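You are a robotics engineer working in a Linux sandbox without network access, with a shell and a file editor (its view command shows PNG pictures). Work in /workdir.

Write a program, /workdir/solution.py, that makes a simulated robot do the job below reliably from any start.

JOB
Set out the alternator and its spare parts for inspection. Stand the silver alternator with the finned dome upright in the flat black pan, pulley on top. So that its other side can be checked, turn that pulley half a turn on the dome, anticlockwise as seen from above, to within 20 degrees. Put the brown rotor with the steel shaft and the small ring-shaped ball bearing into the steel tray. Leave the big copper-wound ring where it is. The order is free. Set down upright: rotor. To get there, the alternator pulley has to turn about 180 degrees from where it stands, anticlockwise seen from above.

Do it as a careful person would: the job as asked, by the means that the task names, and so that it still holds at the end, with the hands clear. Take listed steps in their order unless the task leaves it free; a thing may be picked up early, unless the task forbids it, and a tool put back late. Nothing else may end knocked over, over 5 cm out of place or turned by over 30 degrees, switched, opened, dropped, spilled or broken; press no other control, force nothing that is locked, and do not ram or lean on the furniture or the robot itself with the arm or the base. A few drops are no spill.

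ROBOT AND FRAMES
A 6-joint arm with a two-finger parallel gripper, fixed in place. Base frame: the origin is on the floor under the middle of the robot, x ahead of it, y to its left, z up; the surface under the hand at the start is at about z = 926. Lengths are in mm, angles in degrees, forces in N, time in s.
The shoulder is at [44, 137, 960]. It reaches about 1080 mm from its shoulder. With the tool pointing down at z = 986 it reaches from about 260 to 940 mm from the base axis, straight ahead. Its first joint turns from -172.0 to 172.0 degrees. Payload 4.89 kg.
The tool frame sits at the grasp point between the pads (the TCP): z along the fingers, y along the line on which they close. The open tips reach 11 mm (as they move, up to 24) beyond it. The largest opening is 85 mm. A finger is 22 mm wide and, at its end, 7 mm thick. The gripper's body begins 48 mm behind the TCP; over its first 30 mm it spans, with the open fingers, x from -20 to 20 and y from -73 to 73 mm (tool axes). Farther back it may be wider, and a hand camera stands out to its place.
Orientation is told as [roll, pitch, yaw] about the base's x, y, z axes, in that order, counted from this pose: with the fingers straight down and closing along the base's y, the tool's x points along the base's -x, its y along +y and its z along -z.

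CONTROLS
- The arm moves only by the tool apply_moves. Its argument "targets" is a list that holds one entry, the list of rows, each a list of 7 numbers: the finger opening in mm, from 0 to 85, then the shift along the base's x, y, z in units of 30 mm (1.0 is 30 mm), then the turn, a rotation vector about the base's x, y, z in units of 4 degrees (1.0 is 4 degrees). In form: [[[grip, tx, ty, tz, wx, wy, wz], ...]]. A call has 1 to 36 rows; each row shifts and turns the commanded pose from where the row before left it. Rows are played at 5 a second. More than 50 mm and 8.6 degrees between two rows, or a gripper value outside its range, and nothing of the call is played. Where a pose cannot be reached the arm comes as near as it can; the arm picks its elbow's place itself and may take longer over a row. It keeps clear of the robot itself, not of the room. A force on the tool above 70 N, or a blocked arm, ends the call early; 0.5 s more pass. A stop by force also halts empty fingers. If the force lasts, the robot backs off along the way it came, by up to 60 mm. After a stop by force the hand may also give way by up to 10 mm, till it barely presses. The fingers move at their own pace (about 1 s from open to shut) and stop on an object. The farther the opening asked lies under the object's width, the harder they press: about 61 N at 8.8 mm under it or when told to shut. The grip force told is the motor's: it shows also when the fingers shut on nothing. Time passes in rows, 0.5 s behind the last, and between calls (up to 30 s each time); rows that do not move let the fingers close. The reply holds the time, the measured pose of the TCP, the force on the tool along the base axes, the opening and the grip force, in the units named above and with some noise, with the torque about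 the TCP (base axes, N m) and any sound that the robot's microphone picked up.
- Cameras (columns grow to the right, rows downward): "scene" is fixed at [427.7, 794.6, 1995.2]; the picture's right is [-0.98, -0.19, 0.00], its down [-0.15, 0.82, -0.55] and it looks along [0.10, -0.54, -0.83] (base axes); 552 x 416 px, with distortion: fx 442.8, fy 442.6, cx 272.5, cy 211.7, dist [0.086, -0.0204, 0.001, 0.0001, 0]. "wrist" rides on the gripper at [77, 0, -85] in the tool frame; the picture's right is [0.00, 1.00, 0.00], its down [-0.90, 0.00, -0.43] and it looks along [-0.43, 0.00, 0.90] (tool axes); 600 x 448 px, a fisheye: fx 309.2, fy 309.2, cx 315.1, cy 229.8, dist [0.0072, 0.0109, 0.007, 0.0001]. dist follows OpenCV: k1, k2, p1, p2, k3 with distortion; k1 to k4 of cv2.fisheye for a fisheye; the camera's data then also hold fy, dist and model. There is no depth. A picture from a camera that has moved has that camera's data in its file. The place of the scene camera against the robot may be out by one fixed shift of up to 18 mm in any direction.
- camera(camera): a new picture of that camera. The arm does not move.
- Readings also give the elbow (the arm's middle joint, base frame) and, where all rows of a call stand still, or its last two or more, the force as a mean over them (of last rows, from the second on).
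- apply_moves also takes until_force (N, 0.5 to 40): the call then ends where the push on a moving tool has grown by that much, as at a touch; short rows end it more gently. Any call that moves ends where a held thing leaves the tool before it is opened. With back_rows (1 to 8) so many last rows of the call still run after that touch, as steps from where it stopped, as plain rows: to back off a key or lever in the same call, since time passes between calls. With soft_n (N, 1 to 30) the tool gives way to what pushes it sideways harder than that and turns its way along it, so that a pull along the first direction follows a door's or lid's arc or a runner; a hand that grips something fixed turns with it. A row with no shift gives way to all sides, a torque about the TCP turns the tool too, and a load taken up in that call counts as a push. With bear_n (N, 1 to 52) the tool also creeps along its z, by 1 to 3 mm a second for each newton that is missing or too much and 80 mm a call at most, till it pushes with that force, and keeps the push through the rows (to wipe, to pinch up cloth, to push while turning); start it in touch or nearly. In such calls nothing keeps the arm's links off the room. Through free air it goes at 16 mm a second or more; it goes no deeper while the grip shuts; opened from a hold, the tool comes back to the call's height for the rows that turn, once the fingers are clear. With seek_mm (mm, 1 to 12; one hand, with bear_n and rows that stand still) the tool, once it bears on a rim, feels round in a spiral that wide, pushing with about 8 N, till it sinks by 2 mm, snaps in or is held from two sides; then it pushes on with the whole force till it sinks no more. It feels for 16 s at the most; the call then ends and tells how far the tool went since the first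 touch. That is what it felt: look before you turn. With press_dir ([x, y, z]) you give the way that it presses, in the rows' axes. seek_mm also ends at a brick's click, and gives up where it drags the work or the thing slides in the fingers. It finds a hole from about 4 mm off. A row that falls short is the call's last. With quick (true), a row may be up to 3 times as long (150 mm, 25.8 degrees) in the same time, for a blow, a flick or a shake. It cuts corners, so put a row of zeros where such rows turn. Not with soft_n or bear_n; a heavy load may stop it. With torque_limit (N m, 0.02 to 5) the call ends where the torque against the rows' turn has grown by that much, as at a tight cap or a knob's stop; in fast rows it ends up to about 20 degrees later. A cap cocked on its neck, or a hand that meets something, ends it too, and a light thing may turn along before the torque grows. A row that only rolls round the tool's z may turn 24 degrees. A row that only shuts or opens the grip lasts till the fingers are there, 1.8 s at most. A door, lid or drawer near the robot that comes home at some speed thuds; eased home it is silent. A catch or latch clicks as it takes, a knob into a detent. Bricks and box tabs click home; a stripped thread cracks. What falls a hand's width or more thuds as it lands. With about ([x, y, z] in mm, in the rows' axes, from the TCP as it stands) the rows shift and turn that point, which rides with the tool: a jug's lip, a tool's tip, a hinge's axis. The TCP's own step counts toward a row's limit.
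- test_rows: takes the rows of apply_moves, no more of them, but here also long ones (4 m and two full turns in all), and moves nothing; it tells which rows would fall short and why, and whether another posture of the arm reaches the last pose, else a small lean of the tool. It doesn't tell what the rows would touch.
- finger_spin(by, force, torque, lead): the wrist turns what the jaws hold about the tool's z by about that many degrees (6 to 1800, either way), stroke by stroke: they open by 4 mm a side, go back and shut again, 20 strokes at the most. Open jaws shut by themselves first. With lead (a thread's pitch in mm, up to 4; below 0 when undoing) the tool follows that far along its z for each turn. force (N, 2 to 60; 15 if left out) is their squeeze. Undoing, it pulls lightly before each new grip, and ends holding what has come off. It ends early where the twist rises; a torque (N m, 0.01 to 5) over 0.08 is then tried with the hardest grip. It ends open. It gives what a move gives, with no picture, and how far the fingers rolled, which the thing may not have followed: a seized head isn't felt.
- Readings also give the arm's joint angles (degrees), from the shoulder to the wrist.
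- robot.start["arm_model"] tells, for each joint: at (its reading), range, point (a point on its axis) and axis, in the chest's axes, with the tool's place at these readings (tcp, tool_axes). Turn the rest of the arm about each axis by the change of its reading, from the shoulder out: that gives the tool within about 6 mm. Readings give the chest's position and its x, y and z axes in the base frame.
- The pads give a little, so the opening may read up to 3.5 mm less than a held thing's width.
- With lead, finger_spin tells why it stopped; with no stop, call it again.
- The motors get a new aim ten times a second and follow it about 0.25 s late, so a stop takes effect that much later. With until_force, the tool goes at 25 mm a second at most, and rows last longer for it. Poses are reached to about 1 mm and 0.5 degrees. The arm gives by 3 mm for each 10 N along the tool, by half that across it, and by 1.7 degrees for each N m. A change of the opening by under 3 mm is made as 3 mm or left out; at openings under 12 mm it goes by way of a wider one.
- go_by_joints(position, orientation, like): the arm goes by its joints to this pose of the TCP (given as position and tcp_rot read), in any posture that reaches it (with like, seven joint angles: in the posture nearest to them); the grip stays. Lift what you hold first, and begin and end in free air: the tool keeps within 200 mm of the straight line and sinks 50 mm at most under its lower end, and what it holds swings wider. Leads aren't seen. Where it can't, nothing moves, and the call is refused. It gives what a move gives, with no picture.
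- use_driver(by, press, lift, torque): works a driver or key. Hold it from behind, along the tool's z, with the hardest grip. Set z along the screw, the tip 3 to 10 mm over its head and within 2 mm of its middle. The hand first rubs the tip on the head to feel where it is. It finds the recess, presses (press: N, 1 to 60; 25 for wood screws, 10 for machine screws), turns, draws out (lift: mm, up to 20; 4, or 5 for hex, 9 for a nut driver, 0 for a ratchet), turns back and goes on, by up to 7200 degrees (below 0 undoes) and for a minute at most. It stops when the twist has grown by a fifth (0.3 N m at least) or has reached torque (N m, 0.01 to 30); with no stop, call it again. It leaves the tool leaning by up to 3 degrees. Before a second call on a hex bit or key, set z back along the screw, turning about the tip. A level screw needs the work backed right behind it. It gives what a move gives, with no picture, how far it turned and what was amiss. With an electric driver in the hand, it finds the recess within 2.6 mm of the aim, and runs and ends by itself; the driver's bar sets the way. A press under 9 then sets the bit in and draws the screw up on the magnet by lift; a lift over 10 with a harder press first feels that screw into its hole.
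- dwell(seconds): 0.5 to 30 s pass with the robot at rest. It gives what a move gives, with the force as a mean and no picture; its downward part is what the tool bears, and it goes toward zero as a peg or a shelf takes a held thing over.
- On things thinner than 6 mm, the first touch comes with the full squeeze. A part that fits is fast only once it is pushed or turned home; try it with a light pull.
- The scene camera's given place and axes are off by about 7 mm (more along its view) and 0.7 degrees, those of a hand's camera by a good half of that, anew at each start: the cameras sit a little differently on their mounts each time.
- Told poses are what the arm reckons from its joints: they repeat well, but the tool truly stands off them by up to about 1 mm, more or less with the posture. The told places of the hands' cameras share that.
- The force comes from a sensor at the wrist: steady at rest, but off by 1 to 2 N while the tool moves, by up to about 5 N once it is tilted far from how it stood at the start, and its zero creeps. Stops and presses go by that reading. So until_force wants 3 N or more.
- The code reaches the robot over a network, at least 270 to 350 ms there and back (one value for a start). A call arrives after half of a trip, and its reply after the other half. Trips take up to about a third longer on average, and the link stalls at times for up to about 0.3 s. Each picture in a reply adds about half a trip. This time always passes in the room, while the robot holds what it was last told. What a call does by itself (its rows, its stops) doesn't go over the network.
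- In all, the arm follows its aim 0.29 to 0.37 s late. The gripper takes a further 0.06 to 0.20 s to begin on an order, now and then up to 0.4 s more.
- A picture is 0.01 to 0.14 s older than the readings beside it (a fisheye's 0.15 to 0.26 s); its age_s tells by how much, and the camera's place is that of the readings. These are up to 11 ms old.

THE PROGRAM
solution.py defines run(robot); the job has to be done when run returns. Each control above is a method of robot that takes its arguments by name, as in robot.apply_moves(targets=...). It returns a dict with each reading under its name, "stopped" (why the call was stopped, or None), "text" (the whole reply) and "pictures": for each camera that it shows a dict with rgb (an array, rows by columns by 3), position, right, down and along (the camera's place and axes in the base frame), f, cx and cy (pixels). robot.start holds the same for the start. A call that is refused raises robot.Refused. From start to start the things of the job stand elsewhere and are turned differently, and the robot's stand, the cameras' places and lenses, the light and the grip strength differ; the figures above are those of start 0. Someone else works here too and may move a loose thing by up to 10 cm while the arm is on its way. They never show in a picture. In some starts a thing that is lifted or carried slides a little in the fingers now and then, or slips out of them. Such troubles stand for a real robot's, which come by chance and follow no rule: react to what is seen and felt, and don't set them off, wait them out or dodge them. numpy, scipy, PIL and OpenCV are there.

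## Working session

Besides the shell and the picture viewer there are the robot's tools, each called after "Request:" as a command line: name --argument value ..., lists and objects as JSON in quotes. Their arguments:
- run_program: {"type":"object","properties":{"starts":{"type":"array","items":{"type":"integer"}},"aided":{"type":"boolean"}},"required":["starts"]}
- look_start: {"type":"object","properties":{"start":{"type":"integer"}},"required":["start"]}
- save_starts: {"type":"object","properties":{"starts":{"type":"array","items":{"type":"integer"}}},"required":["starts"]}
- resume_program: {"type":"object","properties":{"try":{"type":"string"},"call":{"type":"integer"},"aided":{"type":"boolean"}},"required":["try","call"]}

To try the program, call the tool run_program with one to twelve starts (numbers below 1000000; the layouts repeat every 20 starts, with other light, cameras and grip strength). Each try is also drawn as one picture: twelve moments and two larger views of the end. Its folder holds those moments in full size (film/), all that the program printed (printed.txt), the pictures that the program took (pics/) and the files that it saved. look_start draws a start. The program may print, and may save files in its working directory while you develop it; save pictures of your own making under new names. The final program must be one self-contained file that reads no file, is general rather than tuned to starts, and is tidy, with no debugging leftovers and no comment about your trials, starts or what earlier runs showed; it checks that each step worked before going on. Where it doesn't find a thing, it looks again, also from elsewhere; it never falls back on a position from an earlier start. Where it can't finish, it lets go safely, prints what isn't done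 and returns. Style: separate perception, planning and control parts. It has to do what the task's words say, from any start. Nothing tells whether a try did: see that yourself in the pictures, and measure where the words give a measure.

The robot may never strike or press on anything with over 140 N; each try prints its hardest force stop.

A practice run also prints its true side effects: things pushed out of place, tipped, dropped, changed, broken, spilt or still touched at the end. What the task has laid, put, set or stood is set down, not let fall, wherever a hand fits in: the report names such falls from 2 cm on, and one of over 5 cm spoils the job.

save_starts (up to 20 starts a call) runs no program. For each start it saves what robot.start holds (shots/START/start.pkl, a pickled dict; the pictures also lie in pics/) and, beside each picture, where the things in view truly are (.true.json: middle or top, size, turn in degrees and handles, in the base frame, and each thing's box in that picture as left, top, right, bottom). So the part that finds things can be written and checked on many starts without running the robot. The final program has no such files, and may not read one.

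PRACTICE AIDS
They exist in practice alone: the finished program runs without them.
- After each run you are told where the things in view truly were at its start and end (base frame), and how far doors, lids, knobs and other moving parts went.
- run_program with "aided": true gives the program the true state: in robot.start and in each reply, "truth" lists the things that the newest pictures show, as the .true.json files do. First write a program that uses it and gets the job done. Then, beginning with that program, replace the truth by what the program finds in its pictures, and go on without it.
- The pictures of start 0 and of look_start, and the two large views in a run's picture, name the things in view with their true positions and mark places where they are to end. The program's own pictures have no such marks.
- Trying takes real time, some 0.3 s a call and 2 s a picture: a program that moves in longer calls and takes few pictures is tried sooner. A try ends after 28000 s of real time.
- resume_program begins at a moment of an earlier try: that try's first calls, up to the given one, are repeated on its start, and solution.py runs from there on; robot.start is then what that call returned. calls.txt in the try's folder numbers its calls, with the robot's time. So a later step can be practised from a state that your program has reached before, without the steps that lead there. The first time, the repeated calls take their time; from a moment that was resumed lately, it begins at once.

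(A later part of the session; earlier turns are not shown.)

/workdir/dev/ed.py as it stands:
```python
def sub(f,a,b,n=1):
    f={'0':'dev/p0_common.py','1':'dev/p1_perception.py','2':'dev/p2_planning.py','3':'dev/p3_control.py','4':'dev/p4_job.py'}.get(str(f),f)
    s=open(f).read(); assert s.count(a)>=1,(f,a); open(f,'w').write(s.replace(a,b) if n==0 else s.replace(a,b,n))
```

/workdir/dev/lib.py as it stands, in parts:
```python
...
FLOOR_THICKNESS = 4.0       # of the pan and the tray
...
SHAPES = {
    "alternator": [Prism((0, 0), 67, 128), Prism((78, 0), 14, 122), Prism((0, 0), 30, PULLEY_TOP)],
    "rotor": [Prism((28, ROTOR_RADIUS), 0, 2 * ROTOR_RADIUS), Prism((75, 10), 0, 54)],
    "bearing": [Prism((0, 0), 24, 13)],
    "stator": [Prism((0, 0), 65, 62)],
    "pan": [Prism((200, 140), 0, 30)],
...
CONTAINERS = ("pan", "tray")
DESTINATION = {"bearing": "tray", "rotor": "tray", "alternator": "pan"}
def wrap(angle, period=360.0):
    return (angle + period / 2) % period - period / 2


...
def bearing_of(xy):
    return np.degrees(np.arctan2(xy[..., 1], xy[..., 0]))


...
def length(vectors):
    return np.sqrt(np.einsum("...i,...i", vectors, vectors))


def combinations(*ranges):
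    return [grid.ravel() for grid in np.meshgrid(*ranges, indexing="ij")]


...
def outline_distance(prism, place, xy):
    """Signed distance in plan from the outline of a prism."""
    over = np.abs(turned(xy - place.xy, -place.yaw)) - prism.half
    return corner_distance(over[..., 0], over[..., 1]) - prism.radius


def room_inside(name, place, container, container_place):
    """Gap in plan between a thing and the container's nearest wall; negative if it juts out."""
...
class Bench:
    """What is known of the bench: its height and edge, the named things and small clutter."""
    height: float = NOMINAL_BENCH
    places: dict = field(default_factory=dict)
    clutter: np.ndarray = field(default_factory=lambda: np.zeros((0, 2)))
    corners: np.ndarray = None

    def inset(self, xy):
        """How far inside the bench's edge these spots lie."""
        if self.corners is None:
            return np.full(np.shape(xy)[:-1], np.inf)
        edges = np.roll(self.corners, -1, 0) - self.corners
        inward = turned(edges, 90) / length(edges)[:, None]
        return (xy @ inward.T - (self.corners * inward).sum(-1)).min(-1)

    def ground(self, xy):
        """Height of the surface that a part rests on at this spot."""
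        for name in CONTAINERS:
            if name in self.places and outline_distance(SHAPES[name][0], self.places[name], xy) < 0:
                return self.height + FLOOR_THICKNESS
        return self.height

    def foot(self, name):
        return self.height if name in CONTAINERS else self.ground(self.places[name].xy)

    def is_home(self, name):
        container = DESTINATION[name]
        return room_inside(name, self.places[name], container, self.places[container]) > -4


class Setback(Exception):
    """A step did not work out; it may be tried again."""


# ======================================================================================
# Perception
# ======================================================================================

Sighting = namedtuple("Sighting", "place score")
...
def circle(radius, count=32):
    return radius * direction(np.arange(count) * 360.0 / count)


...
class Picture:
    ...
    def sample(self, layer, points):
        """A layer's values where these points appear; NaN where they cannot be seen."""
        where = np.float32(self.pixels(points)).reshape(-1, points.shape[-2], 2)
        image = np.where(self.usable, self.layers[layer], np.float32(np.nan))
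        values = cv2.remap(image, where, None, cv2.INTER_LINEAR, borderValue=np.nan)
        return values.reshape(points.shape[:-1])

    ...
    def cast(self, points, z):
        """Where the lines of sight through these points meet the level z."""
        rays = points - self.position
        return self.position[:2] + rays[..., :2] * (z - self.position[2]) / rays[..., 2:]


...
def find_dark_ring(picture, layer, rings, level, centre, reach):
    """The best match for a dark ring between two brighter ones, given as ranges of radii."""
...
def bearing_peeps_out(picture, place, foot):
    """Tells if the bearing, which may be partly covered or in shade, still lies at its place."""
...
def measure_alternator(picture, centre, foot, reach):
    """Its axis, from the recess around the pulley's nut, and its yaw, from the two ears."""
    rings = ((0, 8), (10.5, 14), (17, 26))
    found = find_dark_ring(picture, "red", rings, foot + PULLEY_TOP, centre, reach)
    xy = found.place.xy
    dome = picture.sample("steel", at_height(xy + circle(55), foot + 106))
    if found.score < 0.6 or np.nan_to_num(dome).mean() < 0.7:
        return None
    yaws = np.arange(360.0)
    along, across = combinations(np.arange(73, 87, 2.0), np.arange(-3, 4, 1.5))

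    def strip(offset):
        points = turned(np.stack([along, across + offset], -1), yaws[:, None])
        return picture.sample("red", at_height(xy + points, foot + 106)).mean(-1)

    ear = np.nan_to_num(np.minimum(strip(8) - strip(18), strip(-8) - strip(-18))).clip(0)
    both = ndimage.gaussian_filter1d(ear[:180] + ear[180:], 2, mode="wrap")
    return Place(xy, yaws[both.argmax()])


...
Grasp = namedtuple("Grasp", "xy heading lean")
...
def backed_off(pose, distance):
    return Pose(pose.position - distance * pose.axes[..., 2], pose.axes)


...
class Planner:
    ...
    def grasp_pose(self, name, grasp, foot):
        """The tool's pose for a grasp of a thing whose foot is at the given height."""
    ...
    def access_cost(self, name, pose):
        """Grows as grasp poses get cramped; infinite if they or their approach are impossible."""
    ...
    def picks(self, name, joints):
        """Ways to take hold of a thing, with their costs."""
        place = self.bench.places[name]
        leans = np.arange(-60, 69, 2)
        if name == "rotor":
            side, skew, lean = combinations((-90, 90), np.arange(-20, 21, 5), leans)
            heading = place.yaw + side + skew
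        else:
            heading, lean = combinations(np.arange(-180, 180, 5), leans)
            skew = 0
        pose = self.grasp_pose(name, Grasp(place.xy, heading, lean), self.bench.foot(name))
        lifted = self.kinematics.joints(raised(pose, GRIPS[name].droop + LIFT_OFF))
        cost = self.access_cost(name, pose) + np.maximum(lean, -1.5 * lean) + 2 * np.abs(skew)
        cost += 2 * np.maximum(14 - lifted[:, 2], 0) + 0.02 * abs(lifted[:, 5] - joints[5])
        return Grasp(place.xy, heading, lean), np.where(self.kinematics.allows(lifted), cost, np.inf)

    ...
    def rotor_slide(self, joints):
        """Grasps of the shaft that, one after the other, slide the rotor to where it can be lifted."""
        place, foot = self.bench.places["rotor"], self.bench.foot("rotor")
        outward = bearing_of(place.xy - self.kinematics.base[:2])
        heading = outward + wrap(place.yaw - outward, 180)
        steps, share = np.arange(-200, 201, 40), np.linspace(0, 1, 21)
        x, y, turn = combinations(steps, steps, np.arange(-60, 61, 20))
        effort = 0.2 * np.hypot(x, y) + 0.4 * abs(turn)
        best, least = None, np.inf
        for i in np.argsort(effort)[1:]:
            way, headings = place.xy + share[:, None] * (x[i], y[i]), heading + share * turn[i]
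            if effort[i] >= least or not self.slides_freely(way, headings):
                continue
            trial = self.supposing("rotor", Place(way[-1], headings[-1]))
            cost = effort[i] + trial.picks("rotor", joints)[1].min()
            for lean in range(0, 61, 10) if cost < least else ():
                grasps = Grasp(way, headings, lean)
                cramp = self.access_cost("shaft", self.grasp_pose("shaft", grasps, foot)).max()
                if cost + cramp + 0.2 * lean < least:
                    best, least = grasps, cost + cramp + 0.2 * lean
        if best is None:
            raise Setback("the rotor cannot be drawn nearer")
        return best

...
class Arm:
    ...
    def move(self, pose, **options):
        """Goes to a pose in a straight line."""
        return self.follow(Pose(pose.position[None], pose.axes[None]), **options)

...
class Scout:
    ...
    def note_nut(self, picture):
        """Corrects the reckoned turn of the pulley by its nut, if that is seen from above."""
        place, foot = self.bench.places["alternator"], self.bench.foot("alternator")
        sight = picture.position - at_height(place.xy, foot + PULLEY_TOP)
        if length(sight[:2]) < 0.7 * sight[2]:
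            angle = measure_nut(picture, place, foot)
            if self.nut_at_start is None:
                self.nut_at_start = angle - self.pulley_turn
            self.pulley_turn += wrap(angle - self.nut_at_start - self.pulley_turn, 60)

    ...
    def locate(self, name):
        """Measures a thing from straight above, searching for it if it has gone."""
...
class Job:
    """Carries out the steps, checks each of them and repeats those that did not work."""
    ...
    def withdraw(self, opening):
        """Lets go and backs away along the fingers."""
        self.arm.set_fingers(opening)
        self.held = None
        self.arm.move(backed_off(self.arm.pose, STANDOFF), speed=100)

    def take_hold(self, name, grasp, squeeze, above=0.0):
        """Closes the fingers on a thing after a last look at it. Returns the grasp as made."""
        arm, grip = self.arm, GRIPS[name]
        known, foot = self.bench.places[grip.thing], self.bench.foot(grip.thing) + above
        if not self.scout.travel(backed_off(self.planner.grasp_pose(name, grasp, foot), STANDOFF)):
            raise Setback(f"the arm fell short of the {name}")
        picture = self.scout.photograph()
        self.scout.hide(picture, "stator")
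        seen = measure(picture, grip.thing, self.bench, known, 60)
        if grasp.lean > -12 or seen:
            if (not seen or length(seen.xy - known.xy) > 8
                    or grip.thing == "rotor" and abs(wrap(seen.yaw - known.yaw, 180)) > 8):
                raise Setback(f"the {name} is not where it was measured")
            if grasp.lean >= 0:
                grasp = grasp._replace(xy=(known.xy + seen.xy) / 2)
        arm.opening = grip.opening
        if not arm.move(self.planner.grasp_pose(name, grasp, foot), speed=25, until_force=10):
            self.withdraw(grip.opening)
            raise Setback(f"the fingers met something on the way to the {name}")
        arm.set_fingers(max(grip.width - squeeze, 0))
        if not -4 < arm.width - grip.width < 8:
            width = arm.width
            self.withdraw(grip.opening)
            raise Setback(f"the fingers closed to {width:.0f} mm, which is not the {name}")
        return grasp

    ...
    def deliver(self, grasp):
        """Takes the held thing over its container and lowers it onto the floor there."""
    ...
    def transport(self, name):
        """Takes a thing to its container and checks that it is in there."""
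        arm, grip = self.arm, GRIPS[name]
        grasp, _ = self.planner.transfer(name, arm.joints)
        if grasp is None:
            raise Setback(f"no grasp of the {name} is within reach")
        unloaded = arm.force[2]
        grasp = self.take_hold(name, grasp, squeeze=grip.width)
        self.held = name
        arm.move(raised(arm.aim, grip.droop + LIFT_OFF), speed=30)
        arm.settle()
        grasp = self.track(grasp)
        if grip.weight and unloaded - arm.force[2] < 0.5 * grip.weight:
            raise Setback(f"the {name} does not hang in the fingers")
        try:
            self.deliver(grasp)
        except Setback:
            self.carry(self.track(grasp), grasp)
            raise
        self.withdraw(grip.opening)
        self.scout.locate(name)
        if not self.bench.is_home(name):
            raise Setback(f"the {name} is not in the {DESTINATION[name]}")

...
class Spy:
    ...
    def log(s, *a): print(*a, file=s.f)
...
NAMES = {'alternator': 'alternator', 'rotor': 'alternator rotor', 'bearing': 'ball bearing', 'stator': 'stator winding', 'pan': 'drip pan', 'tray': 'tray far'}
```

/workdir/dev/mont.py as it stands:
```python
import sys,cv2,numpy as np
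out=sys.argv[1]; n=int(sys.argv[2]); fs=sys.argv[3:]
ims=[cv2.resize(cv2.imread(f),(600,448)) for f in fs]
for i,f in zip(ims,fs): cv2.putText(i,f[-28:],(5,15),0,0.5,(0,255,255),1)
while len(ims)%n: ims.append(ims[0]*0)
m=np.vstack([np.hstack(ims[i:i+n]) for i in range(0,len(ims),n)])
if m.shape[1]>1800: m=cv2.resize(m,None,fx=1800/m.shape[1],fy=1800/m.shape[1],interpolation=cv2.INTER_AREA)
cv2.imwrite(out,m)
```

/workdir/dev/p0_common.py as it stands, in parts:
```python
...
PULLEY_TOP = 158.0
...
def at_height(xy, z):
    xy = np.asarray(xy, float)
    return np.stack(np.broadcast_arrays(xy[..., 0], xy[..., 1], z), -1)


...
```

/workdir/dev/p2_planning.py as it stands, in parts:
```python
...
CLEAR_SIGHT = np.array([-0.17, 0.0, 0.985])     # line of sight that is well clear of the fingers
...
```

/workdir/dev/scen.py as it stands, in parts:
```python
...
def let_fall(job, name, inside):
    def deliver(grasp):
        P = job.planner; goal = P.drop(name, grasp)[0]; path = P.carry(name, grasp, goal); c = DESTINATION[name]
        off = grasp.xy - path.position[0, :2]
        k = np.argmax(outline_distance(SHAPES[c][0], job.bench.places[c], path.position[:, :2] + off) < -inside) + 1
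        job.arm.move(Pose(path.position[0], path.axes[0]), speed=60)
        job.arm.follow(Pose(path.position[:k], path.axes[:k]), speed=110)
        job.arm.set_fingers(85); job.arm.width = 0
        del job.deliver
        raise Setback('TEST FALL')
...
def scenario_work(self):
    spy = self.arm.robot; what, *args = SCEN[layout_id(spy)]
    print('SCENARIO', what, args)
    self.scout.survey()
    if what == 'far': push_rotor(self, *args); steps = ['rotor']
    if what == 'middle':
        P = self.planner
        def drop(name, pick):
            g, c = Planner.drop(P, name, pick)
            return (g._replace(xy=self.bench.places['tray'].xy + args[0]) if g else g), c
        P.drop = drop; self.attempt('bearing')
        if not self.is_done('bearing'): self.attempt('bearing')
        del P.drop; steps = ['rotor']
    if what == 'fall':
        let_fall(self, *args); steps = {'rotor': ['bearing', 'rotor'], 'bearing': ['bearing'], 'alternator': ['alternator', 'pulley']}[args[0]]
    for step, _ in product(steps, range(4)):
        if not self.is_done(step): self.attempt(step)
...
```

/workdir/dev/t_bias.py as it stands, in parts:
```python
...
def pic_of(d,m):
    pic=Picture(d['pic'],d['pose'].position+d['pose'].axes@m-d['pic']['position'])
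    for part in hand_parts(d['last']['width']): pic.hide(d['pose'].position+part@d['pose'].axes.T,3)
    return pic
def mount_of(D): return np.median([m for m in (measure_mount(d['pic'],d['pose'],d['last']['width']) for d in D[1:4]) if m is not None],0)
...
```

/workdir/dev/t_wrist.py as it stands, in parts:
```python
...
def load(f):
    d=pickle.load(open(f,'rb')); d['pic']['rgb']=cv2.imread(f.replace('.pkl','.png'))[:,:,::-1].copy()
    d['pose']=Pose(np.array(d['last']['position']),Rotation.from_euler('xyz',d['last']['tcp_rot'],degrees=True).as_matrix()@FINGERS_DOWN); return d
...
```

View /tmp/m.png

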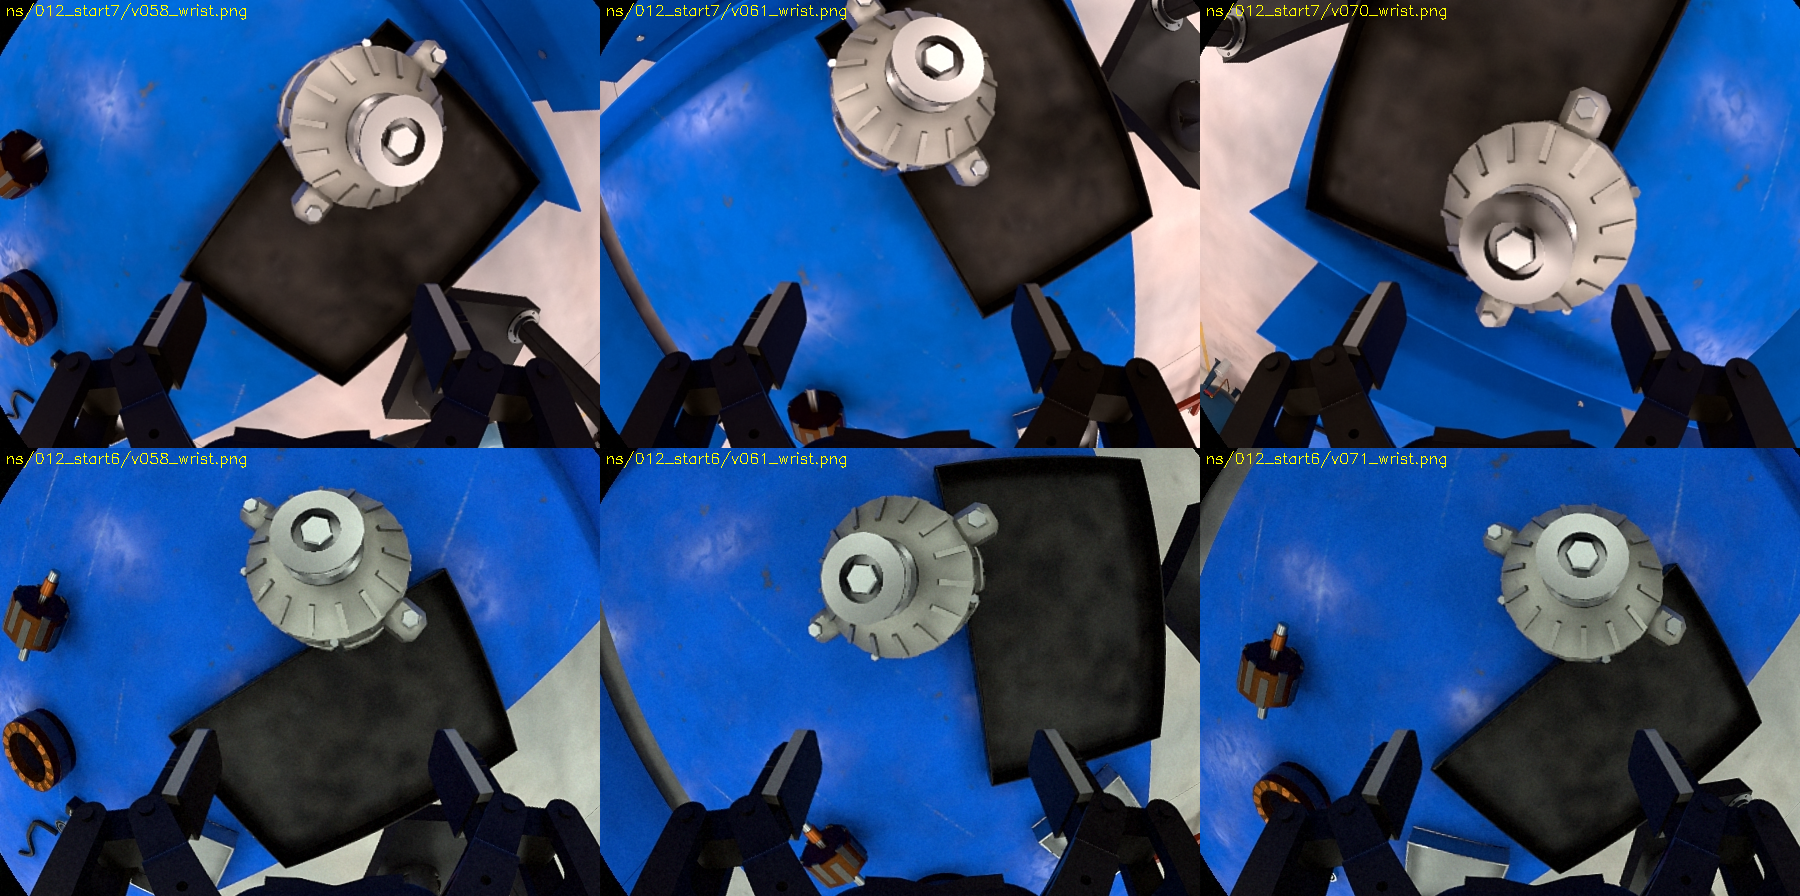

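```bash
cd /workdir && python - <<'EOF'
import sys; sys.path.insert(0,'dev')
from ed import sub
sub(0,'''    corners: np.ndarray = None
''','''    corners: np.ndarray = None
    unsettled: set = field(default_factory=set)     # lifted, and not yet set down in their container
''')
sub(0,'''    def is_home(self, name):
        container = DESTINATION[name]
        return room_inside(name, self.places[name], container, self.places[container]) > -4
''','''    def is_home(self, name):
        container = DESTINATION[name]
        room = room_inside(name, self.places[name], container, self.places[container])
        return room > -4 and name not in self.unsettled

    def perch(self):
        """The direction across the pan's rim if the alternator may have fallen onto it."""
        if "alternator" not in self.unsettled:
            return None
        spots = self.places["alternator"].xy + np.array([(0, 0), (1, 0), (0, 1)])
        distance = outline_distance(SHAPES["pan"][0], self.places["pan"], spots)
        return bearing_of(distance[1:] - distance[0]) if abs(distance[0]) < 110 else None
''')
sub(1,'''xy + circle(55), foot + 106))''','''xy + circle(45), foot + 112))''')
sub(2,'''            heading, lean = combinations(np.arange(-180, 180, 5), leans)
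            skew = 0
''','''            heading, lean = combinations(np.arange(-180, 180, 5), leans)
            across = self.bench.perch() if name == "alternator" else None
            skew = 0 if across is None else wrap(heading - across, 180)
''')
sub(2,'''            for lean in range(0, 61, 10) if cost < least else ():
                grasps = Grasp(way, headings, lean)
                cramp = self.access_cost("shaft", self.grasp_pose("shaft", grasps, foot)).max()
                if cost + cramp + 0.2 * lean < least:
                    best, least = grasps, cost + cramp + 0.2 * lean
''','''            if cost >= least:
                continue
            for skew, lean in product((0, -10, 10), range(0, 61, 10)):
                grasps = Grasp(way, headings + skew, lean)
                total = (cost + abs(skew) + 0.2 * lean
                         + self.access_cost("shaft", self.grasp_pose("shaft", grasps, foot)).max())
                if total < least:
                    best, least = grasps, total
''')
sub(4,'''        if length(sight[:2]) < 0.7 * sight[2]:
''','''        if length(sight[:2]) < 0.7 * sight[2] and self.bench.perch() is None:
''')
sub(4,'''            if (not seen or length(seen.xy - known.xy) > 8
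''','''            if (not seen or length(seen.xy - known.xy) > min((grip.opening - grip.width) / 2, 12)
''')
sub(4,'''        if not arm.move(self.planner.grasp_pose(name, grasp, foot), speed=25, until_force=10):
            self.withdraw(grip.opening)
            raise Setback(f"the fingers met something on the way to the {name}")
''','''        goal = self.planner.grasp_pose(name, grasp, foot)
        if not arm.move(goal, speed=25, until_force=10):
            # A thing that has fallen may lie propped up on something.
            if name not in self.bench.unsettled or length(goal.position - arm.pose.position) > 20:
                self.withdraw(grip.opening)
                raise Setback(f"the fingers met something on the way to the {name}")
            arm.move(backed_off(arm.aim, 2), speed=25)
''')
sub(4,'''        self.held = name
''','''        self.held = name
        self.bench.unsettled.add(name)
''')
sub(4,'''        self.withdraw(grip.opening)
        self.scout.locate(name)
''','''        self.withdraw(grip.opening)
        self.bench.unsettled.remove(name)
        self.scout.locate(name)
''')
sub('dev/scen.py','''        P = job.planner; goal''','''        if job.held != name: return Job.deliver(job, grasp)
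        P = job.planner; goal''')
sub('dev/scen.py','''product(steps, range(4))''','''product(steps, range(6))''')
EOF
cat > dev/scen1.py <<'EOF'
SCEN = {4:('far',1040,-14), 14:('far',1010,-14), 1:('fall','rotor',-15), 7:('fall','alternator',20), 3:('fall','rotor',15), 6:('fall','alternator',-25), 9:('fall','bearing',6), 11:('fall','bearing',-5), 19:('fall','rotor',45)}
EOF
dev/build.sh dev/lib.py dev/dbg.py; dev/build.sh solution.py dev/dbg.py dev/dbgrun.py dev/scen.py dev/scen1.py; cat dev/t_bias.py | head -30; cat dev/t_wrist.py | head -30
```

```text
import sys; sys.path.insert(0,'/workdir/dev')
from t_wrist import *
from scipy.optimize import least_squares
def pic_of(d,m):
    pic=Picture(d['pic'],d['pose'].position+d['pose'].axes@m-d['pic']['position'])
    for part in hand_parts(d['last']['width']): pic.hide(d['pose'].position+part@d['pose'].axes.T,3)
    return pic
def mount_of(D): return np.median([m for m in (measure_mount(d['pic'],d['pose'],d['last']['width']) for d in D[1:4]) if m is not None],0)
if __name__=='__main__':
 R=[]
 for r in sorted(glob.glob(sys.argv[1])):
    D=[load(f) for f in sorted(glob.glob(r+'/v*wrist.pkl'))[:36]]; m=mount_of(D); obs=[]
    for d in D:
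        if d['last']['width']<80: continue
        pic=pic_of(d,m)
        for n,tn,dz,fn,H in (('bearing','ball bearing',6.5,measure_bearing,13),('alternator','alternator pulley',15,measure_alternator,158)):
            if tn not in d['truth']: continue
            P=np.array(d['truth'][tn]['centre'])+[0,0,dz]
            if length(P-pic.position)>400 or np.isnan(pic.sample('red',P[None])).any(): continue
            p=fn(pic,P[:2],P[2]-H,15)
            if p: obs.append((d['pose'],P,(at_height(p.xy,P[2])-pic.position)@d['pose'].axes))
    def res(x):
        o=[]
        for pose,P,ray in obs:
            c=pose.position+pose.axes@(m+x[:3]); v=pose.axes@Rotation.from_rotvec(x[3:],degrees=True).apply(ray)
            o+=list((c+v*(P[2]-c[2])/v[2]-P)[:2])
        return o
    f=least_squares(res,np.zeros(6),loss='soft_l1'); R.append(f.x); print(r,len(obs),m,f.x,np.std(res(np.zeros(6))).round(2),f.fun.std().round(2))
 print(np.mean(R,0),np.std(R,0))
import sys; sys.path.insert(0,'/workdir/dev')
from lib import *
import glob
def load(f):
    d=pickle.load(open(f,'rb')); d['pic']['rgb']=cv2.imread(f.replace('.pkl','.png'))[:,:,::-1].copy()
    d['pose']=Pose(np.array(d['last']['position']),Rotation.from_euler('xyz',d['last']['tcp_rot'],degrees=True).as_matrix()@FINGERS_DOWN); return d
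if __name__=='__main__':
  for r in sorted(glob.glob('runs/005*')):
    D=[load(f) for f in sorted(glob.glob(r+'/v*wrist.pkl'))]
    ms=[measure_mount(d['pic'],d['pose'],d['last']['width']) for d in D]
    print('   told',[d['pose'].axes.T@(d['pic']['position']-d['pose'].position) for d in D[:3]]) if r.endswith('100') else 0
    M=np.array([m for m in ms if m is not None]); m=np.median(M,0); out=[r[-3:],len(M),m,M.std(0)]
    for d,n in zip(D[1:],['tray','bearing','bearing','rotor','alternator','pan']):
        t=d['truth'][NAMES[n]]; xy=np.array(t.get('centre',t.get('top')))[:2]; z=d['truth']['alternator']['foot_top_z'][0]
        pic=Picture(d['pic'],d['pose'].position+d['pose'].axes@m-d['pic']['position']); p=measure(pic,n,Bench(z),xy+20,160)
        if p is None: out+=[n[:3],None]; continue
        out+=[n[:3],(d['pose'].axes.T@at_height(p.xy-xy,0))[:2]]+([round(wrap(p.yaw-t['yaw'],180),1)] if n!='bearing' else [])
        if n=='alternator': out+=['nut',round(measure_nut(pic,p,z)%60)]
    print(*out)
```

```bash
cd /workdir && cat > dev/t_fp.py <<'EOF'
import sys; sys.path.insert(0,'/workdir/dev')
from t_bias import *
name=sys.argv[2]; fn={'alternator':measure_alternator,'bearing':measure_bearing,'rotor':measure_rotor}[name]; tn={'alternator':'alternator pulley'}.get(name,NAMES[name])
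for r in sorted(glob.glob(sys.argv[1])):
    fs=sorted(glob.glob(r+'/v*wrist.pkl')); D=[load(f) for f in fs]; m=mount_of(D); h=D[0]['truth']['alternator']['foot_top_z'][0]; out=[]; n=0
    for f,d in zip(fs,D):
        if d['last']['width']<80 or tn not in d['truth']: continue
        pic=pic_of(d,m); v=d['pose'].axes@CLEAR_SIGHT; c=pic.cast((pic.position+v)[None],h+50)[0]
        p=fn(pic,c,h,200); t=np.array(d['truth'][tn]['centre'][:2])
        if p and length(p.xy-t)>25: out+=['FP',f[-14:-10],p.xy.round()]
        elif not p and length(t-c)<100: out+=['miss',f[-14:-10]]
        else: n+=bool(p)
    print(r,n,*out,flush=True)
EOF
export OMP_NUM_THREADS=1; (python dev/t_fp.py 'runs/012*' alternator > /tmp/a.txt & python dev/t_fp.py 'runs/011*[0-5]' alternator > /tmp/b.txt; wait); cat /tmp/a.txt /tmp/b.txt
```

```text
runs/012_start1 1 FP v061 [ 555. -211.] FP v104 [ 530. -180.] FP v125 [ 530. -180.]
runs/012_start14 1
runs/012_start3 1 FP v000 [ 141. -348.]
runs/012_start4 1
runs/012_start6 11
runs/012_start7 15
runs/011_start11 9 FP v079 [ 480. -728.]
runs/011_start13 9
runs/011_start14 9
runs/011_start15 16
runs/011_start21 9 FP v076 [ 528. -184.] FP v137 [ 530. -182.]
runs/011_start30 9
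runs/011_start32 9
runs/011_start5 9 FP v031 [ 745. -365.] FP v040 [ 743. -365.] FP v060 [ 785. -368.]
```

```bash
cd /workdir && cat > dev/t_fp2.py <<'EOF'
import sys; sys.path.insert(0,'/workdir/dev')
from t_bias import *
np.set_printoptions(precision=2)
def feats(picture,centre,foot,reach):
    rings = ((0, 8), (10.5, 14), (17, 26))
    found = find_dark_ring(picture, "red", rings, foot + PULLEY_TOP, centre, reach); xy = found.place.xy
    dome = np.nan_to_num(picture.sample("steel", at_height(xy + circle(45), foot + 112))).mean()
    if found.score<0.6 or dome<0.7: return None
    s=lambda l,r,z,n=32: picture.sample(l, at_height(xy + circle(r,n), foot + z))
    fin=np.log(np.nan_to_num(s('red',52,108,240))+0.1); fin=np.abs(fin-ndimage.gaussian_filter1d(fin,3,mode='wrap'))
    return xy,[found.score,dome,np.nanmean(s('steel',22,158)),np.nanmean(s('steel',4,158)),np.nanmean(s('red',22,158)),10*fin.mean(),10*np.median(fin)]
T=[]
for r in sorted(glob.glob(sys.argv[1])):
    fs=sorted(glob.glob(r+'/v*wrist.pkl')); D=[load(f) for f in fs]; m=mount_of(D); h=D[0]['truth']['alternator']['foot_top_z'][0]
    for f,d in zip(fs,D):
        if d['last']['width']<80: continue
        pic=pic_of(d,m); v=d['pose'].axes@CLEAR_SIGHT; c=pic.cast((pic.position+v)[None],h+50)[0]
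        p=feats(pic,c,h,200); t=np.array(d['truth']['alternator pulley']['centre'][:2])
        if p and length(p[0]-t)>25: print('FP',f,np.array(p[1]))
        elif p: T.append(p[1])
print(np.percentile(T,[0,3,10,50,100],axis=0))
EOF
export OMP_NUM_THREADS=1; (python dev/t_fp2.py 'runs/012*' > /tmp/a.txt & python dev/t_fp2.py 'runs/011*[0-5]' > /tmp/b.txt; wait); cat /tmp/a.txt /tmp/b.txt; python dev/mont.py /tmp/m.png 3 runs/011_start11/v079_wrist.png runs/011_start5/v031_wrist.png runs/011_start21/v076_wrist.png
```

```text
FP runs/012_start1/v061_wrist.pkl [1.   0.96 1.   1.   0.75 0.1  0.08]
FP runs/012_start1/v104_wrist.pkl [0.91 0.9  1.   1.   0.82 0.22 0.15]
FP runs/012_start1/v125_wrist.pkl [1.   0.89 1.   1.   0.81 0.22 0.15]
FP runs/012_start3/v000_wrist.pkl [0.69 0.79 0.46 0.42 0.26 0.29 0.09]
[[0.69 0.81 0.97 1.   0.48 0.17 0.12]
 [0.85 0.82 0.98 1.   0.51 0.2  0.12]
 [0.96 0.86 1.   1.   0.56 0.22 0.14]
 [1.   0.99 1.   1.   0.75 0.44 0.22]
 [1.   1.   1.   1.   1.26 0.74 0.39]]
FP runs/011_start11/v079_wrist.pkl [0.78 0.78 1.   1.   0.78 0.63 0.38]
FP runs/011_start21/v076_wrist.pkl [0.94 0.87 1.   1.   0.76 0.24 0.09]
FP runs/011_start21/v137_wrist.pkl [0.91 0.74 0.96 1.   0.68 0.32 0.16]
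FP runs/011_start5/v031_wrist.pkl [0.62 0.75 0.3  0.7  0.41 0.43 0.12]
FP runs/011_start5/v040_wrist.pkl [0.66 0.74 0.35 0.74 0.43 0.46 0.16]
FP runs/011_start5/v060_wrist.pkl [1.   0.88 1.   0.58 0.57 0.13 0.09]
[[0.88 0.91 0.64 1.   0.42 0.12 0.09]
 [1.   0.93 0.75 1.   0.45 0.13 0.1 ]
 [1.   0.97 0.89 1.   0.48 0.17 0.13]
 [1.   1.   1.   1.   0.58 0.2  0.16]
 [1.   1.   1.   1.   1.12 0.59 0.32]]
```

View /tmp/m.png

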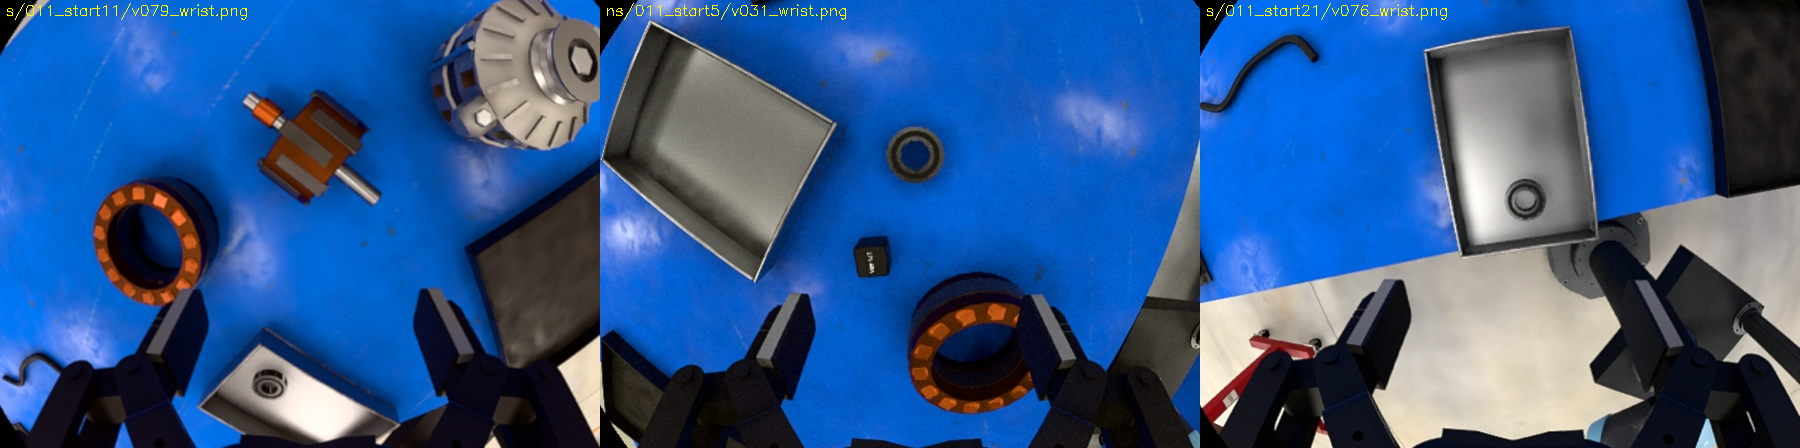

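```bash
cd /workdir && python - <<'EOF'
import sys; sys.path.insert(0,'dev')
from ed import sub
sub(1,'''    if found.score < 0.6 or np.nan_to_num(dome).mean() < 0.7:
''','''    if found.score * np.nan_to_num(dome).mean() ** 2 < 0.52:
''')
sub(1,'''            place = guess if bearing_peeps_out(picture, guess, foot) else None
''','''            place = guess if bearing_peeps_out(picture, guess, foot) else None
        if place and name == "alternator":      # the bearing in the tray looks much like the pulley
            behind = picture.cast(at_height(place.xy, foot + PULLEY_TOP), foot)
            place = None if bench.is_over("tray", behind) else place
''')
sub(0,'''    def ground(self, xy):
        """Height of the surface that a part rests on at this spot."""
        for name in CONTAINERS:
            if name in self.places and outline_distance(SHAPES[name][0], self.places[name], xy) < 0:
                return self.height + FLOOR_THICKNESS
        return self.height
''','''    def is_over(self, name, xy):
        return name in self.places and outline_distance(SHAPES[name][0], self.places[name], xy) < 0

    def ground(self, xy):
        """Height of the surface that a part rests on at this spot."""
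        return self.height + FLOOR_THICKNESS * any(self.is_over(name, xy) for name in CONTAINERS)
''')
EOF
dev/build.sh dev/lib.py dev/dbg.py; dev/build.sh solution.py dev/dbg.py dev/dbgrun.py dev/scen.py dev/scen1.py;export OMP_NUM_THREADS=1; (python dev/t_fp.py 'runs/012*' alternator > /tmp/a.txt & python dev/t_fp.py 'runs/011*[0-5]' alternator > /tmp/b.txt; wait); cat /tmp/a.txt /tmp/b.txt; python dev/t_rand.py '[4,26]'
```

```text
runs/012_start1 1 FP v061 [ 555. -211.] FP v104 [ 530. -180.] FP v125 [ 530. -180.]
runs/012_start14 1
runs/012_start3 1
runs/012_start4 1
runs/012_start6 11
runs/012_start7 15
runs/011_start11 9
runs/011_start13 9
runs/011_start14 9
runs/011_start15 16
runs/011_start21 9 FP v076 [ 528. -184.]
runs/011_start30 9
runs/011_start32 9
runs/011_start5 9 FP v060 [ 785. -368.]
ok 4 14 | bea 48 59 3 | SLIDE rot(r1043 b-33 y28) 40 200 0 rot(r843 b-33 y27) | rot -2 4 3 | alt 36 40 0 | st 0 180.0 7.1
ok 26 17 | bea 0 0 3 | SLIDE rot(r964 b-44 y-3) 10 113 20 rot(r851 b-44 y26) | rot 2 3 1 | alt 48 54 1 | st 0 180.0 9.3
```

Request:
run_program --starts '[4,14,1,7,3,6,9,11,19]' --aided true

```text
start 4: the program ran to its end; ended at 247 s after 94 calls; force stops 0; side effects: none; picture: runs/013_start4/film.png
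truly, at the start (base frame, mm): alternator middle [446.0, -912.0, 1003.0], turned -53.0 degrees; drip pan top [115.0, -657.0, 943.0], turned -146.0 degrees; alternator pulley middle [446.0, -912.0, 1082.0], turned to -0.0 degrees (shut 0.0, open 360.0); alternator rotor middle [633.0, -740.0, 983.0], turned 94.0 degrees; tray far top [486.0, -339.0, 943.0], turned 42.0 degrees; ball bearing middle [785.0, -386.0, 945.0], turned 169.0 degrees; drip pan middle [115.0, -657.0, 954.0], turned -146.0 degrees
truly, at the end (base frame, mm): alternator middle [446.0, -912.0, 1003.0], turned -53.0 degrees; drip pan top [115.0, -657.0, 943.0], turned -146.0 degrees; alternator pulley middle [446.0, -912.0, 1082.0], turned to -0.0 degrees (shut 0.0, open 360.0); alternator rotor middle [487.0, -338.0, 987.0], turned 72.0 degrees; ball bearing middle [785.0, -386.0, 945.0], turned 169.0 degrees; steel parts tray middle [486.0, -339.0, 959.0], turned 42.0 degrees; relay middle [739.0, -443.0, 955.0], turned -122.0 degrees
truly, parts that move: alternator pulley turns from 0 (shut) to 360 (open) degrees: -0 at the start, -0 to -0 on the way, -0 at the end
SCENARIO far [1040, -14]
Not done: putting the bearing into the tray, standing the alternator in the pan, turning the pulley.

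start 14: the program ran to its end; ended at 189 s after 72 calls; force stops 0; side effects: none; picture: runs/013_start14/film.png
truly, at the start (base frame, mm): alternator middle [613.0, -798.0, 986.0], turned -88.0 degrees; drip pan top [425.0, -386.0, 926.0], turned -137.0 degrees; alternator pulley middle [613.0, -798.0, 1065.0], turned to -0.0 degrees (shut 0.0, open 360.0); alternator rotor middle [706.0, -511.0, 967.0], turned 122.0 degrees; tray far top [679.0, -94.0, 926.0], turned 105.0 degrees; ball bearing middle [1063.0, -386.0, 929.0], turned -121.0 degrees; steel parts tray middle [679.0, -94.0, 942.0], turned 105.0 degrees
truly, at the end (base frame, mm): alternator middle [613.0, -798.0, 986.0], turned -88.0 degrees; drip pan top [425.0, -386.0, 926.0], turned -137.0 degrees; alternator pulley middle [613.0, -798.0, 1065.0], turned to -0.0 degrees (shut 0.0, open 360.0); alternator rotor middle [682.0, -93.0, 971.0], turned 116.0 degrees; ball bearing middle [1063.0, -386.0, 929.0], turned -121.0 degrees; steel parts tray middle [679.0, -94.0, 942.0], turned 105.0 degrees; relay middle [825.0, -238.0, 938.0], turned -114.0 degrees; stator winding middle [866.0, -361.0, 953.0], turned -134.0 degrees; drip pan middle [425.0, -386.0, 937.0], turned -137.0 degrees
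truly, parts that move: alternator pulley turns from 0 (shut) to 360 (open) degrees: -0 at the start, -0 to -0 on the way, -0 at the end
SCENARIO far [1010, -14]
Not done: putting the bearing into the tray, standing the alternator in the pan, turning the pulley.

start 1: the program ran to its end; ended at 264 s after 117 calls; force stops 0; side effects: none; picture: runs/013_start1/film.png
truly, at the start (base frame, mm): alternator middle [461.0, -856.0, 992.0], turned 166.0 degrees; drip pan top [228.0, -535.0, 932.0], turned -140.0 degrees; alternator pulley middle [461.0, -856.0, 1071.0], turned to -0.0 degrees (shut 0.0, open 360.0); alternator rotor middle [704.0, -670.0, 972.0], turned 43.0 degrees; tray far top [557.0, -211.0, 932.0], turned -52.0 degrees; ball bearing middle [843.0, -347.0, 934.0], turned -176.0 degrees
truly, at the end (base frame, mm): alternator middle [461.0, -856.0, 992.0], turned 166.0 degrees; drip pan top [208.0, -549.0, 932.0], turned -141.0 degrees; alternator pulley middle [461.0, -856.0, 1071.0], turned to -0.0 degrees (shut 0.0, open 360.0); alternator rotor middle [568.0, -218.0, 976.0], turned 161.0 degrees; ball bearing middle [515.0, -155.0, 938.0], turned -152.0 degrees; steel parts tray middle [560.0, -206.0, 948.0], turned -50.0 degrees; relay middle [649.0, -385.0, 944.0], turned -118.0 degrees; stator winding middle [683.0, -510.0, 959.0], turned -138.0 degrees
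truly, parts that move: alternator pulley turns from 0 (shut) to 360 (open) degrees: -0 at the start, -0 to -0 on the way, -0 at the end
SCENARIO fall ['rotor', -15]
Setback in putting the bearing into the tray: the fingers closed to 0 mm, which is not the bearing.
Setback in putting the rotor into the tray: the rotor slipped out of the fingers.
Not done: standing the alternator in the pan, turning the pulley.

start 7: the program ran to its end; ended at 216 s after 94 calls; force stops 0; side effects: none; picture: runs/013_start7/film.png
truly, at the start (base frame, mm): alternator middle [665.0, -675.0, 990.0], turned -96.0 degrees; drip pan top [361.0, -352.0, 930.0], turned -118.0 degrees; alternator pulley middle [665.0, -675.0, 1069.0], turned to -0.0 degrees (shut 0.0, open 360.0); alternator rotor middle [873.0, -372.0, 970.0], turned -152.0 degrees; tray far top [760.0, 79.0, 930.0], turned -131.0 degrees; ball bearing middle [940.0, 217.0, 932.0], turned -29.0 degrees; drip pan middle [361.0, -352.0, 941.0], turned -118.0 degrees
truly, at the end (base frame, mm): alternator middle [376.0, -358.0, 994.0], turned -92.0 degrees; alternator pulley middle [376.0, -358.0, 1073.0], turned to 181.4 degrees (shut 0.0, open 360.0); alternator rotor middle [873.0, -372.0, 970.0], turned -152.0 degrees; tray far top [760.0, 79.0, 930.0], turned -131.0 degrees; ball bearing middle [940.0, 217.0, 932.0], turned -29.0 degrees; drip pan middle [371.0, -351.0, 941.0], turned -116.0 degrees
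truly, parts that move: alternator pulley turns from 0 (shut) to 360 (open) degrees: -0 at the start, -10.4 to 181.4 on the way, 181.4 at the end
SCENARIO fall ['alternator', 20]
Setback in standing the alternator in the pan: the alternator slipped out of the fingers.
Not done: putting the bearing into the tray, putting the rotor into the tray.

start 3: the program ran to its end; ended at 326 s after 163 calls; force stops 0; side effects: none; picture: runs/013_start3/film.png
truly, at the start (base frame, mm): alternator middle [399.0, -810.0, 992.0], turned 127.0 degrees; drip pan top [39.0, -664.0, 932.0], turned 35.0 degrees; alternator pulley middle [399.0, -810.0, 1072.0], turned to -0.0 degrees (shut 0.0, open 360.0); alternator rotor middle [589.0, -719.0, 973.0], turned -5.0 degrees; tray far top [423.0, -297.0, 932.0], turned -84.0 degrees; ball bearing middle [799.0, -496.0, 935.0], turned -108.0 degrees; steel parts tray middle [423.0, -297.0, 948.0], turned -84.0 degrees; drip pan middle [39.0, -664.0, 943.0], turned 35.0 degrees
truly, at the end (base frame, mm): alternator middle [399.0, -810.0, 992.0], turned 127.0 degrees; drip pan top [39.0, -664.0, 932.0], turned 35.0 degrees; alternator pulley middle [399.0, -810.0, 1072.0], turned to -0.0 degrees (shut 0.0, open 360.0); alternator rotor middle [426.0, -307.0, 977.0], turned -64.0 degrees; ball bearing middle [416.0, -234.0, 939.0], turned -121.0 degrees; steel parts tray middle [425.0, -303.0, 948.0], turned -84.0 degrees; relay middle [622.0, -392.0, 944.0], turned -118.0 degrees; stator winding middle [655.0, -518.0, 959.0], turned -138.0 degrees
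truly, parts that move: alternator pulley turns from 0 (shut) to 360 (open) degrees: -0 at the start, -0 to -0 on the way, -0 at the end
SCENARIO fall ['rotor', 15]
Setback in putting the rotor into the tray: the rotor slipped out of the fingers.
Setback in putting the rotor into the tray: the rotor is not where it was measured.
Setback in putting the rotor into the tray: the rotor is not where it was measured.
Setback in putting the rotor into the tray: the fingers closed to 0 mm, which is not the rotor.
Not done: standing the alternator in the pan, turning the pulley.

start 6: the program ran to its end; ended at 205 s after 91 calls; force stops 0; side effects: none; picture: runs/013_start6/film.png
truly, at the start (base frame, mm): alternator middle [510.0, -862.0, 988.0], turned -22.0 degrees; drip pan top [355.0, -461.0, 928.0], turned 44.0 degrees; alternator pulley middle [510.0, -862.0, 1067.0], turned to -0.0 degrees (shut 0.0, open 360.0); alternator rotor middle [800.0, -548.0, 968.0], turned 60.0 degrees; tray far top [582.0, -150.0, 928.0], turned 76.0 degrees; ball bearing middle [855.0, -113.0, 931.0], turned -30.0 degrees; steel parts tray middle [582.0, -150.0, 944.0], turned 76.0 degrees
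truly, at the end (base frame, mm): alternator middle [319.0, -428.0, 992.0], turned -30.0 degrees; alternator pulley middle [319.0, -428.0, 1071.0], turned to 176.8 degrees (shut 0.0, open 360.0); alternator rotor middle [800.0, -548.0, 968.0], turned 60.0 degrees; tray far top [582.0, -150.0, 928.0], turned 76.0 degrees; ball bearing middle [855.0, -113.0, 931.0], turned -30.0 degrees; drip pan middle [327.0, -438.0, 939.0], turned 41.0 degrees; steel parts tray middle [582.0, -150.0, 944.0], turned 76.0 degrees
truly, parts that move: alternator pulley turns from 0 (shut) to 360 (open) degrees: -0 at the start, -7 to 176.9 on the way, 176.8 at the end
SCENARIO fall ['alternator', -25]
Setback in standing the alternator in the pan: the alternator slipped out of the fingers.
Not done: putting the bearing into the tray, putting the rotor into the tray.

start 9: the program ran to its end; ended at 411 s after 186 calls; force stops 0; side effects: bearing small tipped; ball bearing was let fall 3 cm into its place; picture: runs/013_start9/film.png
truly, at the start (base frame, mm): alternator middle [351.0, -898.0, 995.0], turned -113.0 degrees; drip pan top [313.0, -487.0, 935.0], turned -137.0 degrees; alternator pulley middle [351.0, -898.0, 1074.0], turned to -0.0 degrees (shut 0.0, open 360.0); alternator rotor middle [742.0, -684.0, 975.0], turned 51.0 degrees; tray far top [580.0, -208.0, 935.0], turned -140.0 degrees; ball bearing middle [650.0, -429.0, 938.0], turned -173.0 degrees; drip pan middle [313.0, -487.0, 946.0], turned -137.0 degrees
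truly, at the end (base frame, mm): alternator middle [351.0, -898.0, 995.0], turned -113.0 degrees; drip pan top [313.0, -487.0, 935.0], turned -137.0 degrees; alternator pulley middle [351.0, -898.0, 1074.0], turned to -0.0 degrees (shut 0.0, open 360.0); alternator rotor middle [742.0, -684.0, 975.0], turned 51.0 degrees; tray far top [580.0, -208.0, 935.0], turned -140.0 degrees; ball bearing middle [563.0, -302.0, 959.0], turned -140.0 degrees; drip pan middle [313.0, -487.0, 946.0], turned -137.0 degrees
truly, parts that move: alternator pulley turns from 0 (shut) to 360 (open) degrees: -0 at the start, -0 to -0 on the way, -0 at the end
SCENARIO fall ['bearing', 6]
Setback in putting the bearing into the tray: the bearing slipped out of the fingers.
Setback in putting the bearing into the tray: the bearing is not where it was measured.
Setback in putting the bearing into the tray: the bearing is not where it was measured.
Setback in putting the bearing into the tray: the bearing is not where it was measured.
Setback in putting the bearing into the tray: the bearing is not where it was measured.
Setback in putting the bearing into the tray: the bearing is not where it was measured.
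Not done: putting the bearing into the tray, putting the rotor into the tray, standing the alternator in the pan, turning the pulley.

start 11: the program ran to its end; ended at 186 s after 89 calls; force stops 0; side effects: none; picture: runs/013_start11/film.png
truly, at the start (base frame, mm): alternator middle [448.0, -760.0, 1004.0], turned -123.0 degrees; drip pan top [154.0, -644.0, 944.0], turned 49.0 degrees; alternator pulley middle [448.0, -760.0, 1083.0], turned to -0.0 degrees (shut 0.0, open 360.0); alternator rotor middle [596.0, -626.0, 984.0], turned 161.0 degrees; tray far top [497.0, -292.0, 944.0], turned -20.0 degrees; ball bearing middle [892.0, -215.0, 946.0], turned 178.0 degrees; steel parts tray middle [497.0, -292.0, 960.0], turned -20.0 degrees; relay middle [686.0, -361.0, 956.0], turned -115.0 degrees
truly, at the end (base frame, mm): alternator middle [448.0, -760.0, 1004.0], turned -123.0 degrees; drip pan top [154.0, -644.0, 944.0], turned 49.0 degrees; alternator pulley middle [448.0, -760.0, 1083.0], turned to -0.0 degrees (shut 0.0, open 360.0); alternator rotor middle [596.0, -626.0, 984.0], turned 161.0 degrees; tray far top [497.0, -292.0, 944.0], turned -20.0 degrees; ball bearing middle [445.0, -262.0, 950.0], turned 175.0 degrees; steel parts tray middle [497.0, -292.0, 960.0], turned -20.0 degrees; relay middle [686.0, -361.0, 956.0], turned -115.0 degrees; stator winding middle [725.0, -485.0, 971.0], turned -135.0 degrees
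truly, parts that move: alternator pulley turns from 0 (shut) to 360 (open) degrees: -0 at the start, -0 to -0 on the way, -0 at the end
SCENARIO fall ['bearing', -5]
Setback in putting the bearing into the tray: the bearing slipped out of the fingers.
Setback in putting the bearing into the tray: the fingers closed to 0 mm, which is not the bearing.
Not done: putting the rotor into the tray, standing the alternator in the pan, turning the pulley.

start 19: the program ran to its end; ended at 217 s after 100 calls; force stops 0; side effects: rotor was dropped, not set down; alternator rotor was let fall 6 cm into its place; picture: runs/013_start19/film.png
truly, at the start (base frame, mm): alternator middle [586.0, -852.0, 993.0], turned -13.0 degrees; drip pan top [300.0, -515.0, 933.0], turned -125.0 degrees; alternator pulley middle [586.0, -852.0, 1072.0], turned to -0.0 degrees (shut 0.0, open 360.0); alternator rotor middle [714.0, -560.0, 973.0], turned -166.0 degrees; tray far top [603.0, -184.0, 933.0], turned 31.0 degrees; ball bearing middle [1034.0, -339.0, 936.0], turned 114.0 degrees; drip pan middle [300.0, -515.0, 944.0], turned -125.0 degrees; steel parts tray middle [603.0, -184.0, 949.0], turned 31.0 degrees
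truly, at the end (base frame, mm): alternator middle [586.0, -852.0, 993.0], turned -13.0 degrees; drip pan top [300.0, -515.0, 933.0], turned -125.0 degrees; alternator pulley middle [586.0, -852.0, 1072.0], turned to -0.0 degrees (shut 0.0, open 360.0); alternator rotor middle [592.0, -190.0, 977.0], turned -149.0 degrees; tray far top [603.0, -184.0, 933.0], turned 31.0 degrees; ball bearing middle [648.0, -155.0, 940.0], turned 111.0 degrees; steel parts tray middle [603.0, -184.0, 949.0], turned 31.0 degrees; relay middle [758.0, -284.0, 945.0], turned -113.0 degrees; stator winding middle [801.0, -406.0, 960.0], turned -133.0 degrees
truly, parts that move: alternator pulley turns from 0 (shut) to 360 (open) degrees: -0 at the start, -0 to -0 on the way, -0 at the end
SCENARIO fall ['rotor', 45]
Setback in putting the rotor into the tray: the rotor slipped out of the fingers.
Not done: standing the alternator in the pan, turning the pulley.
```

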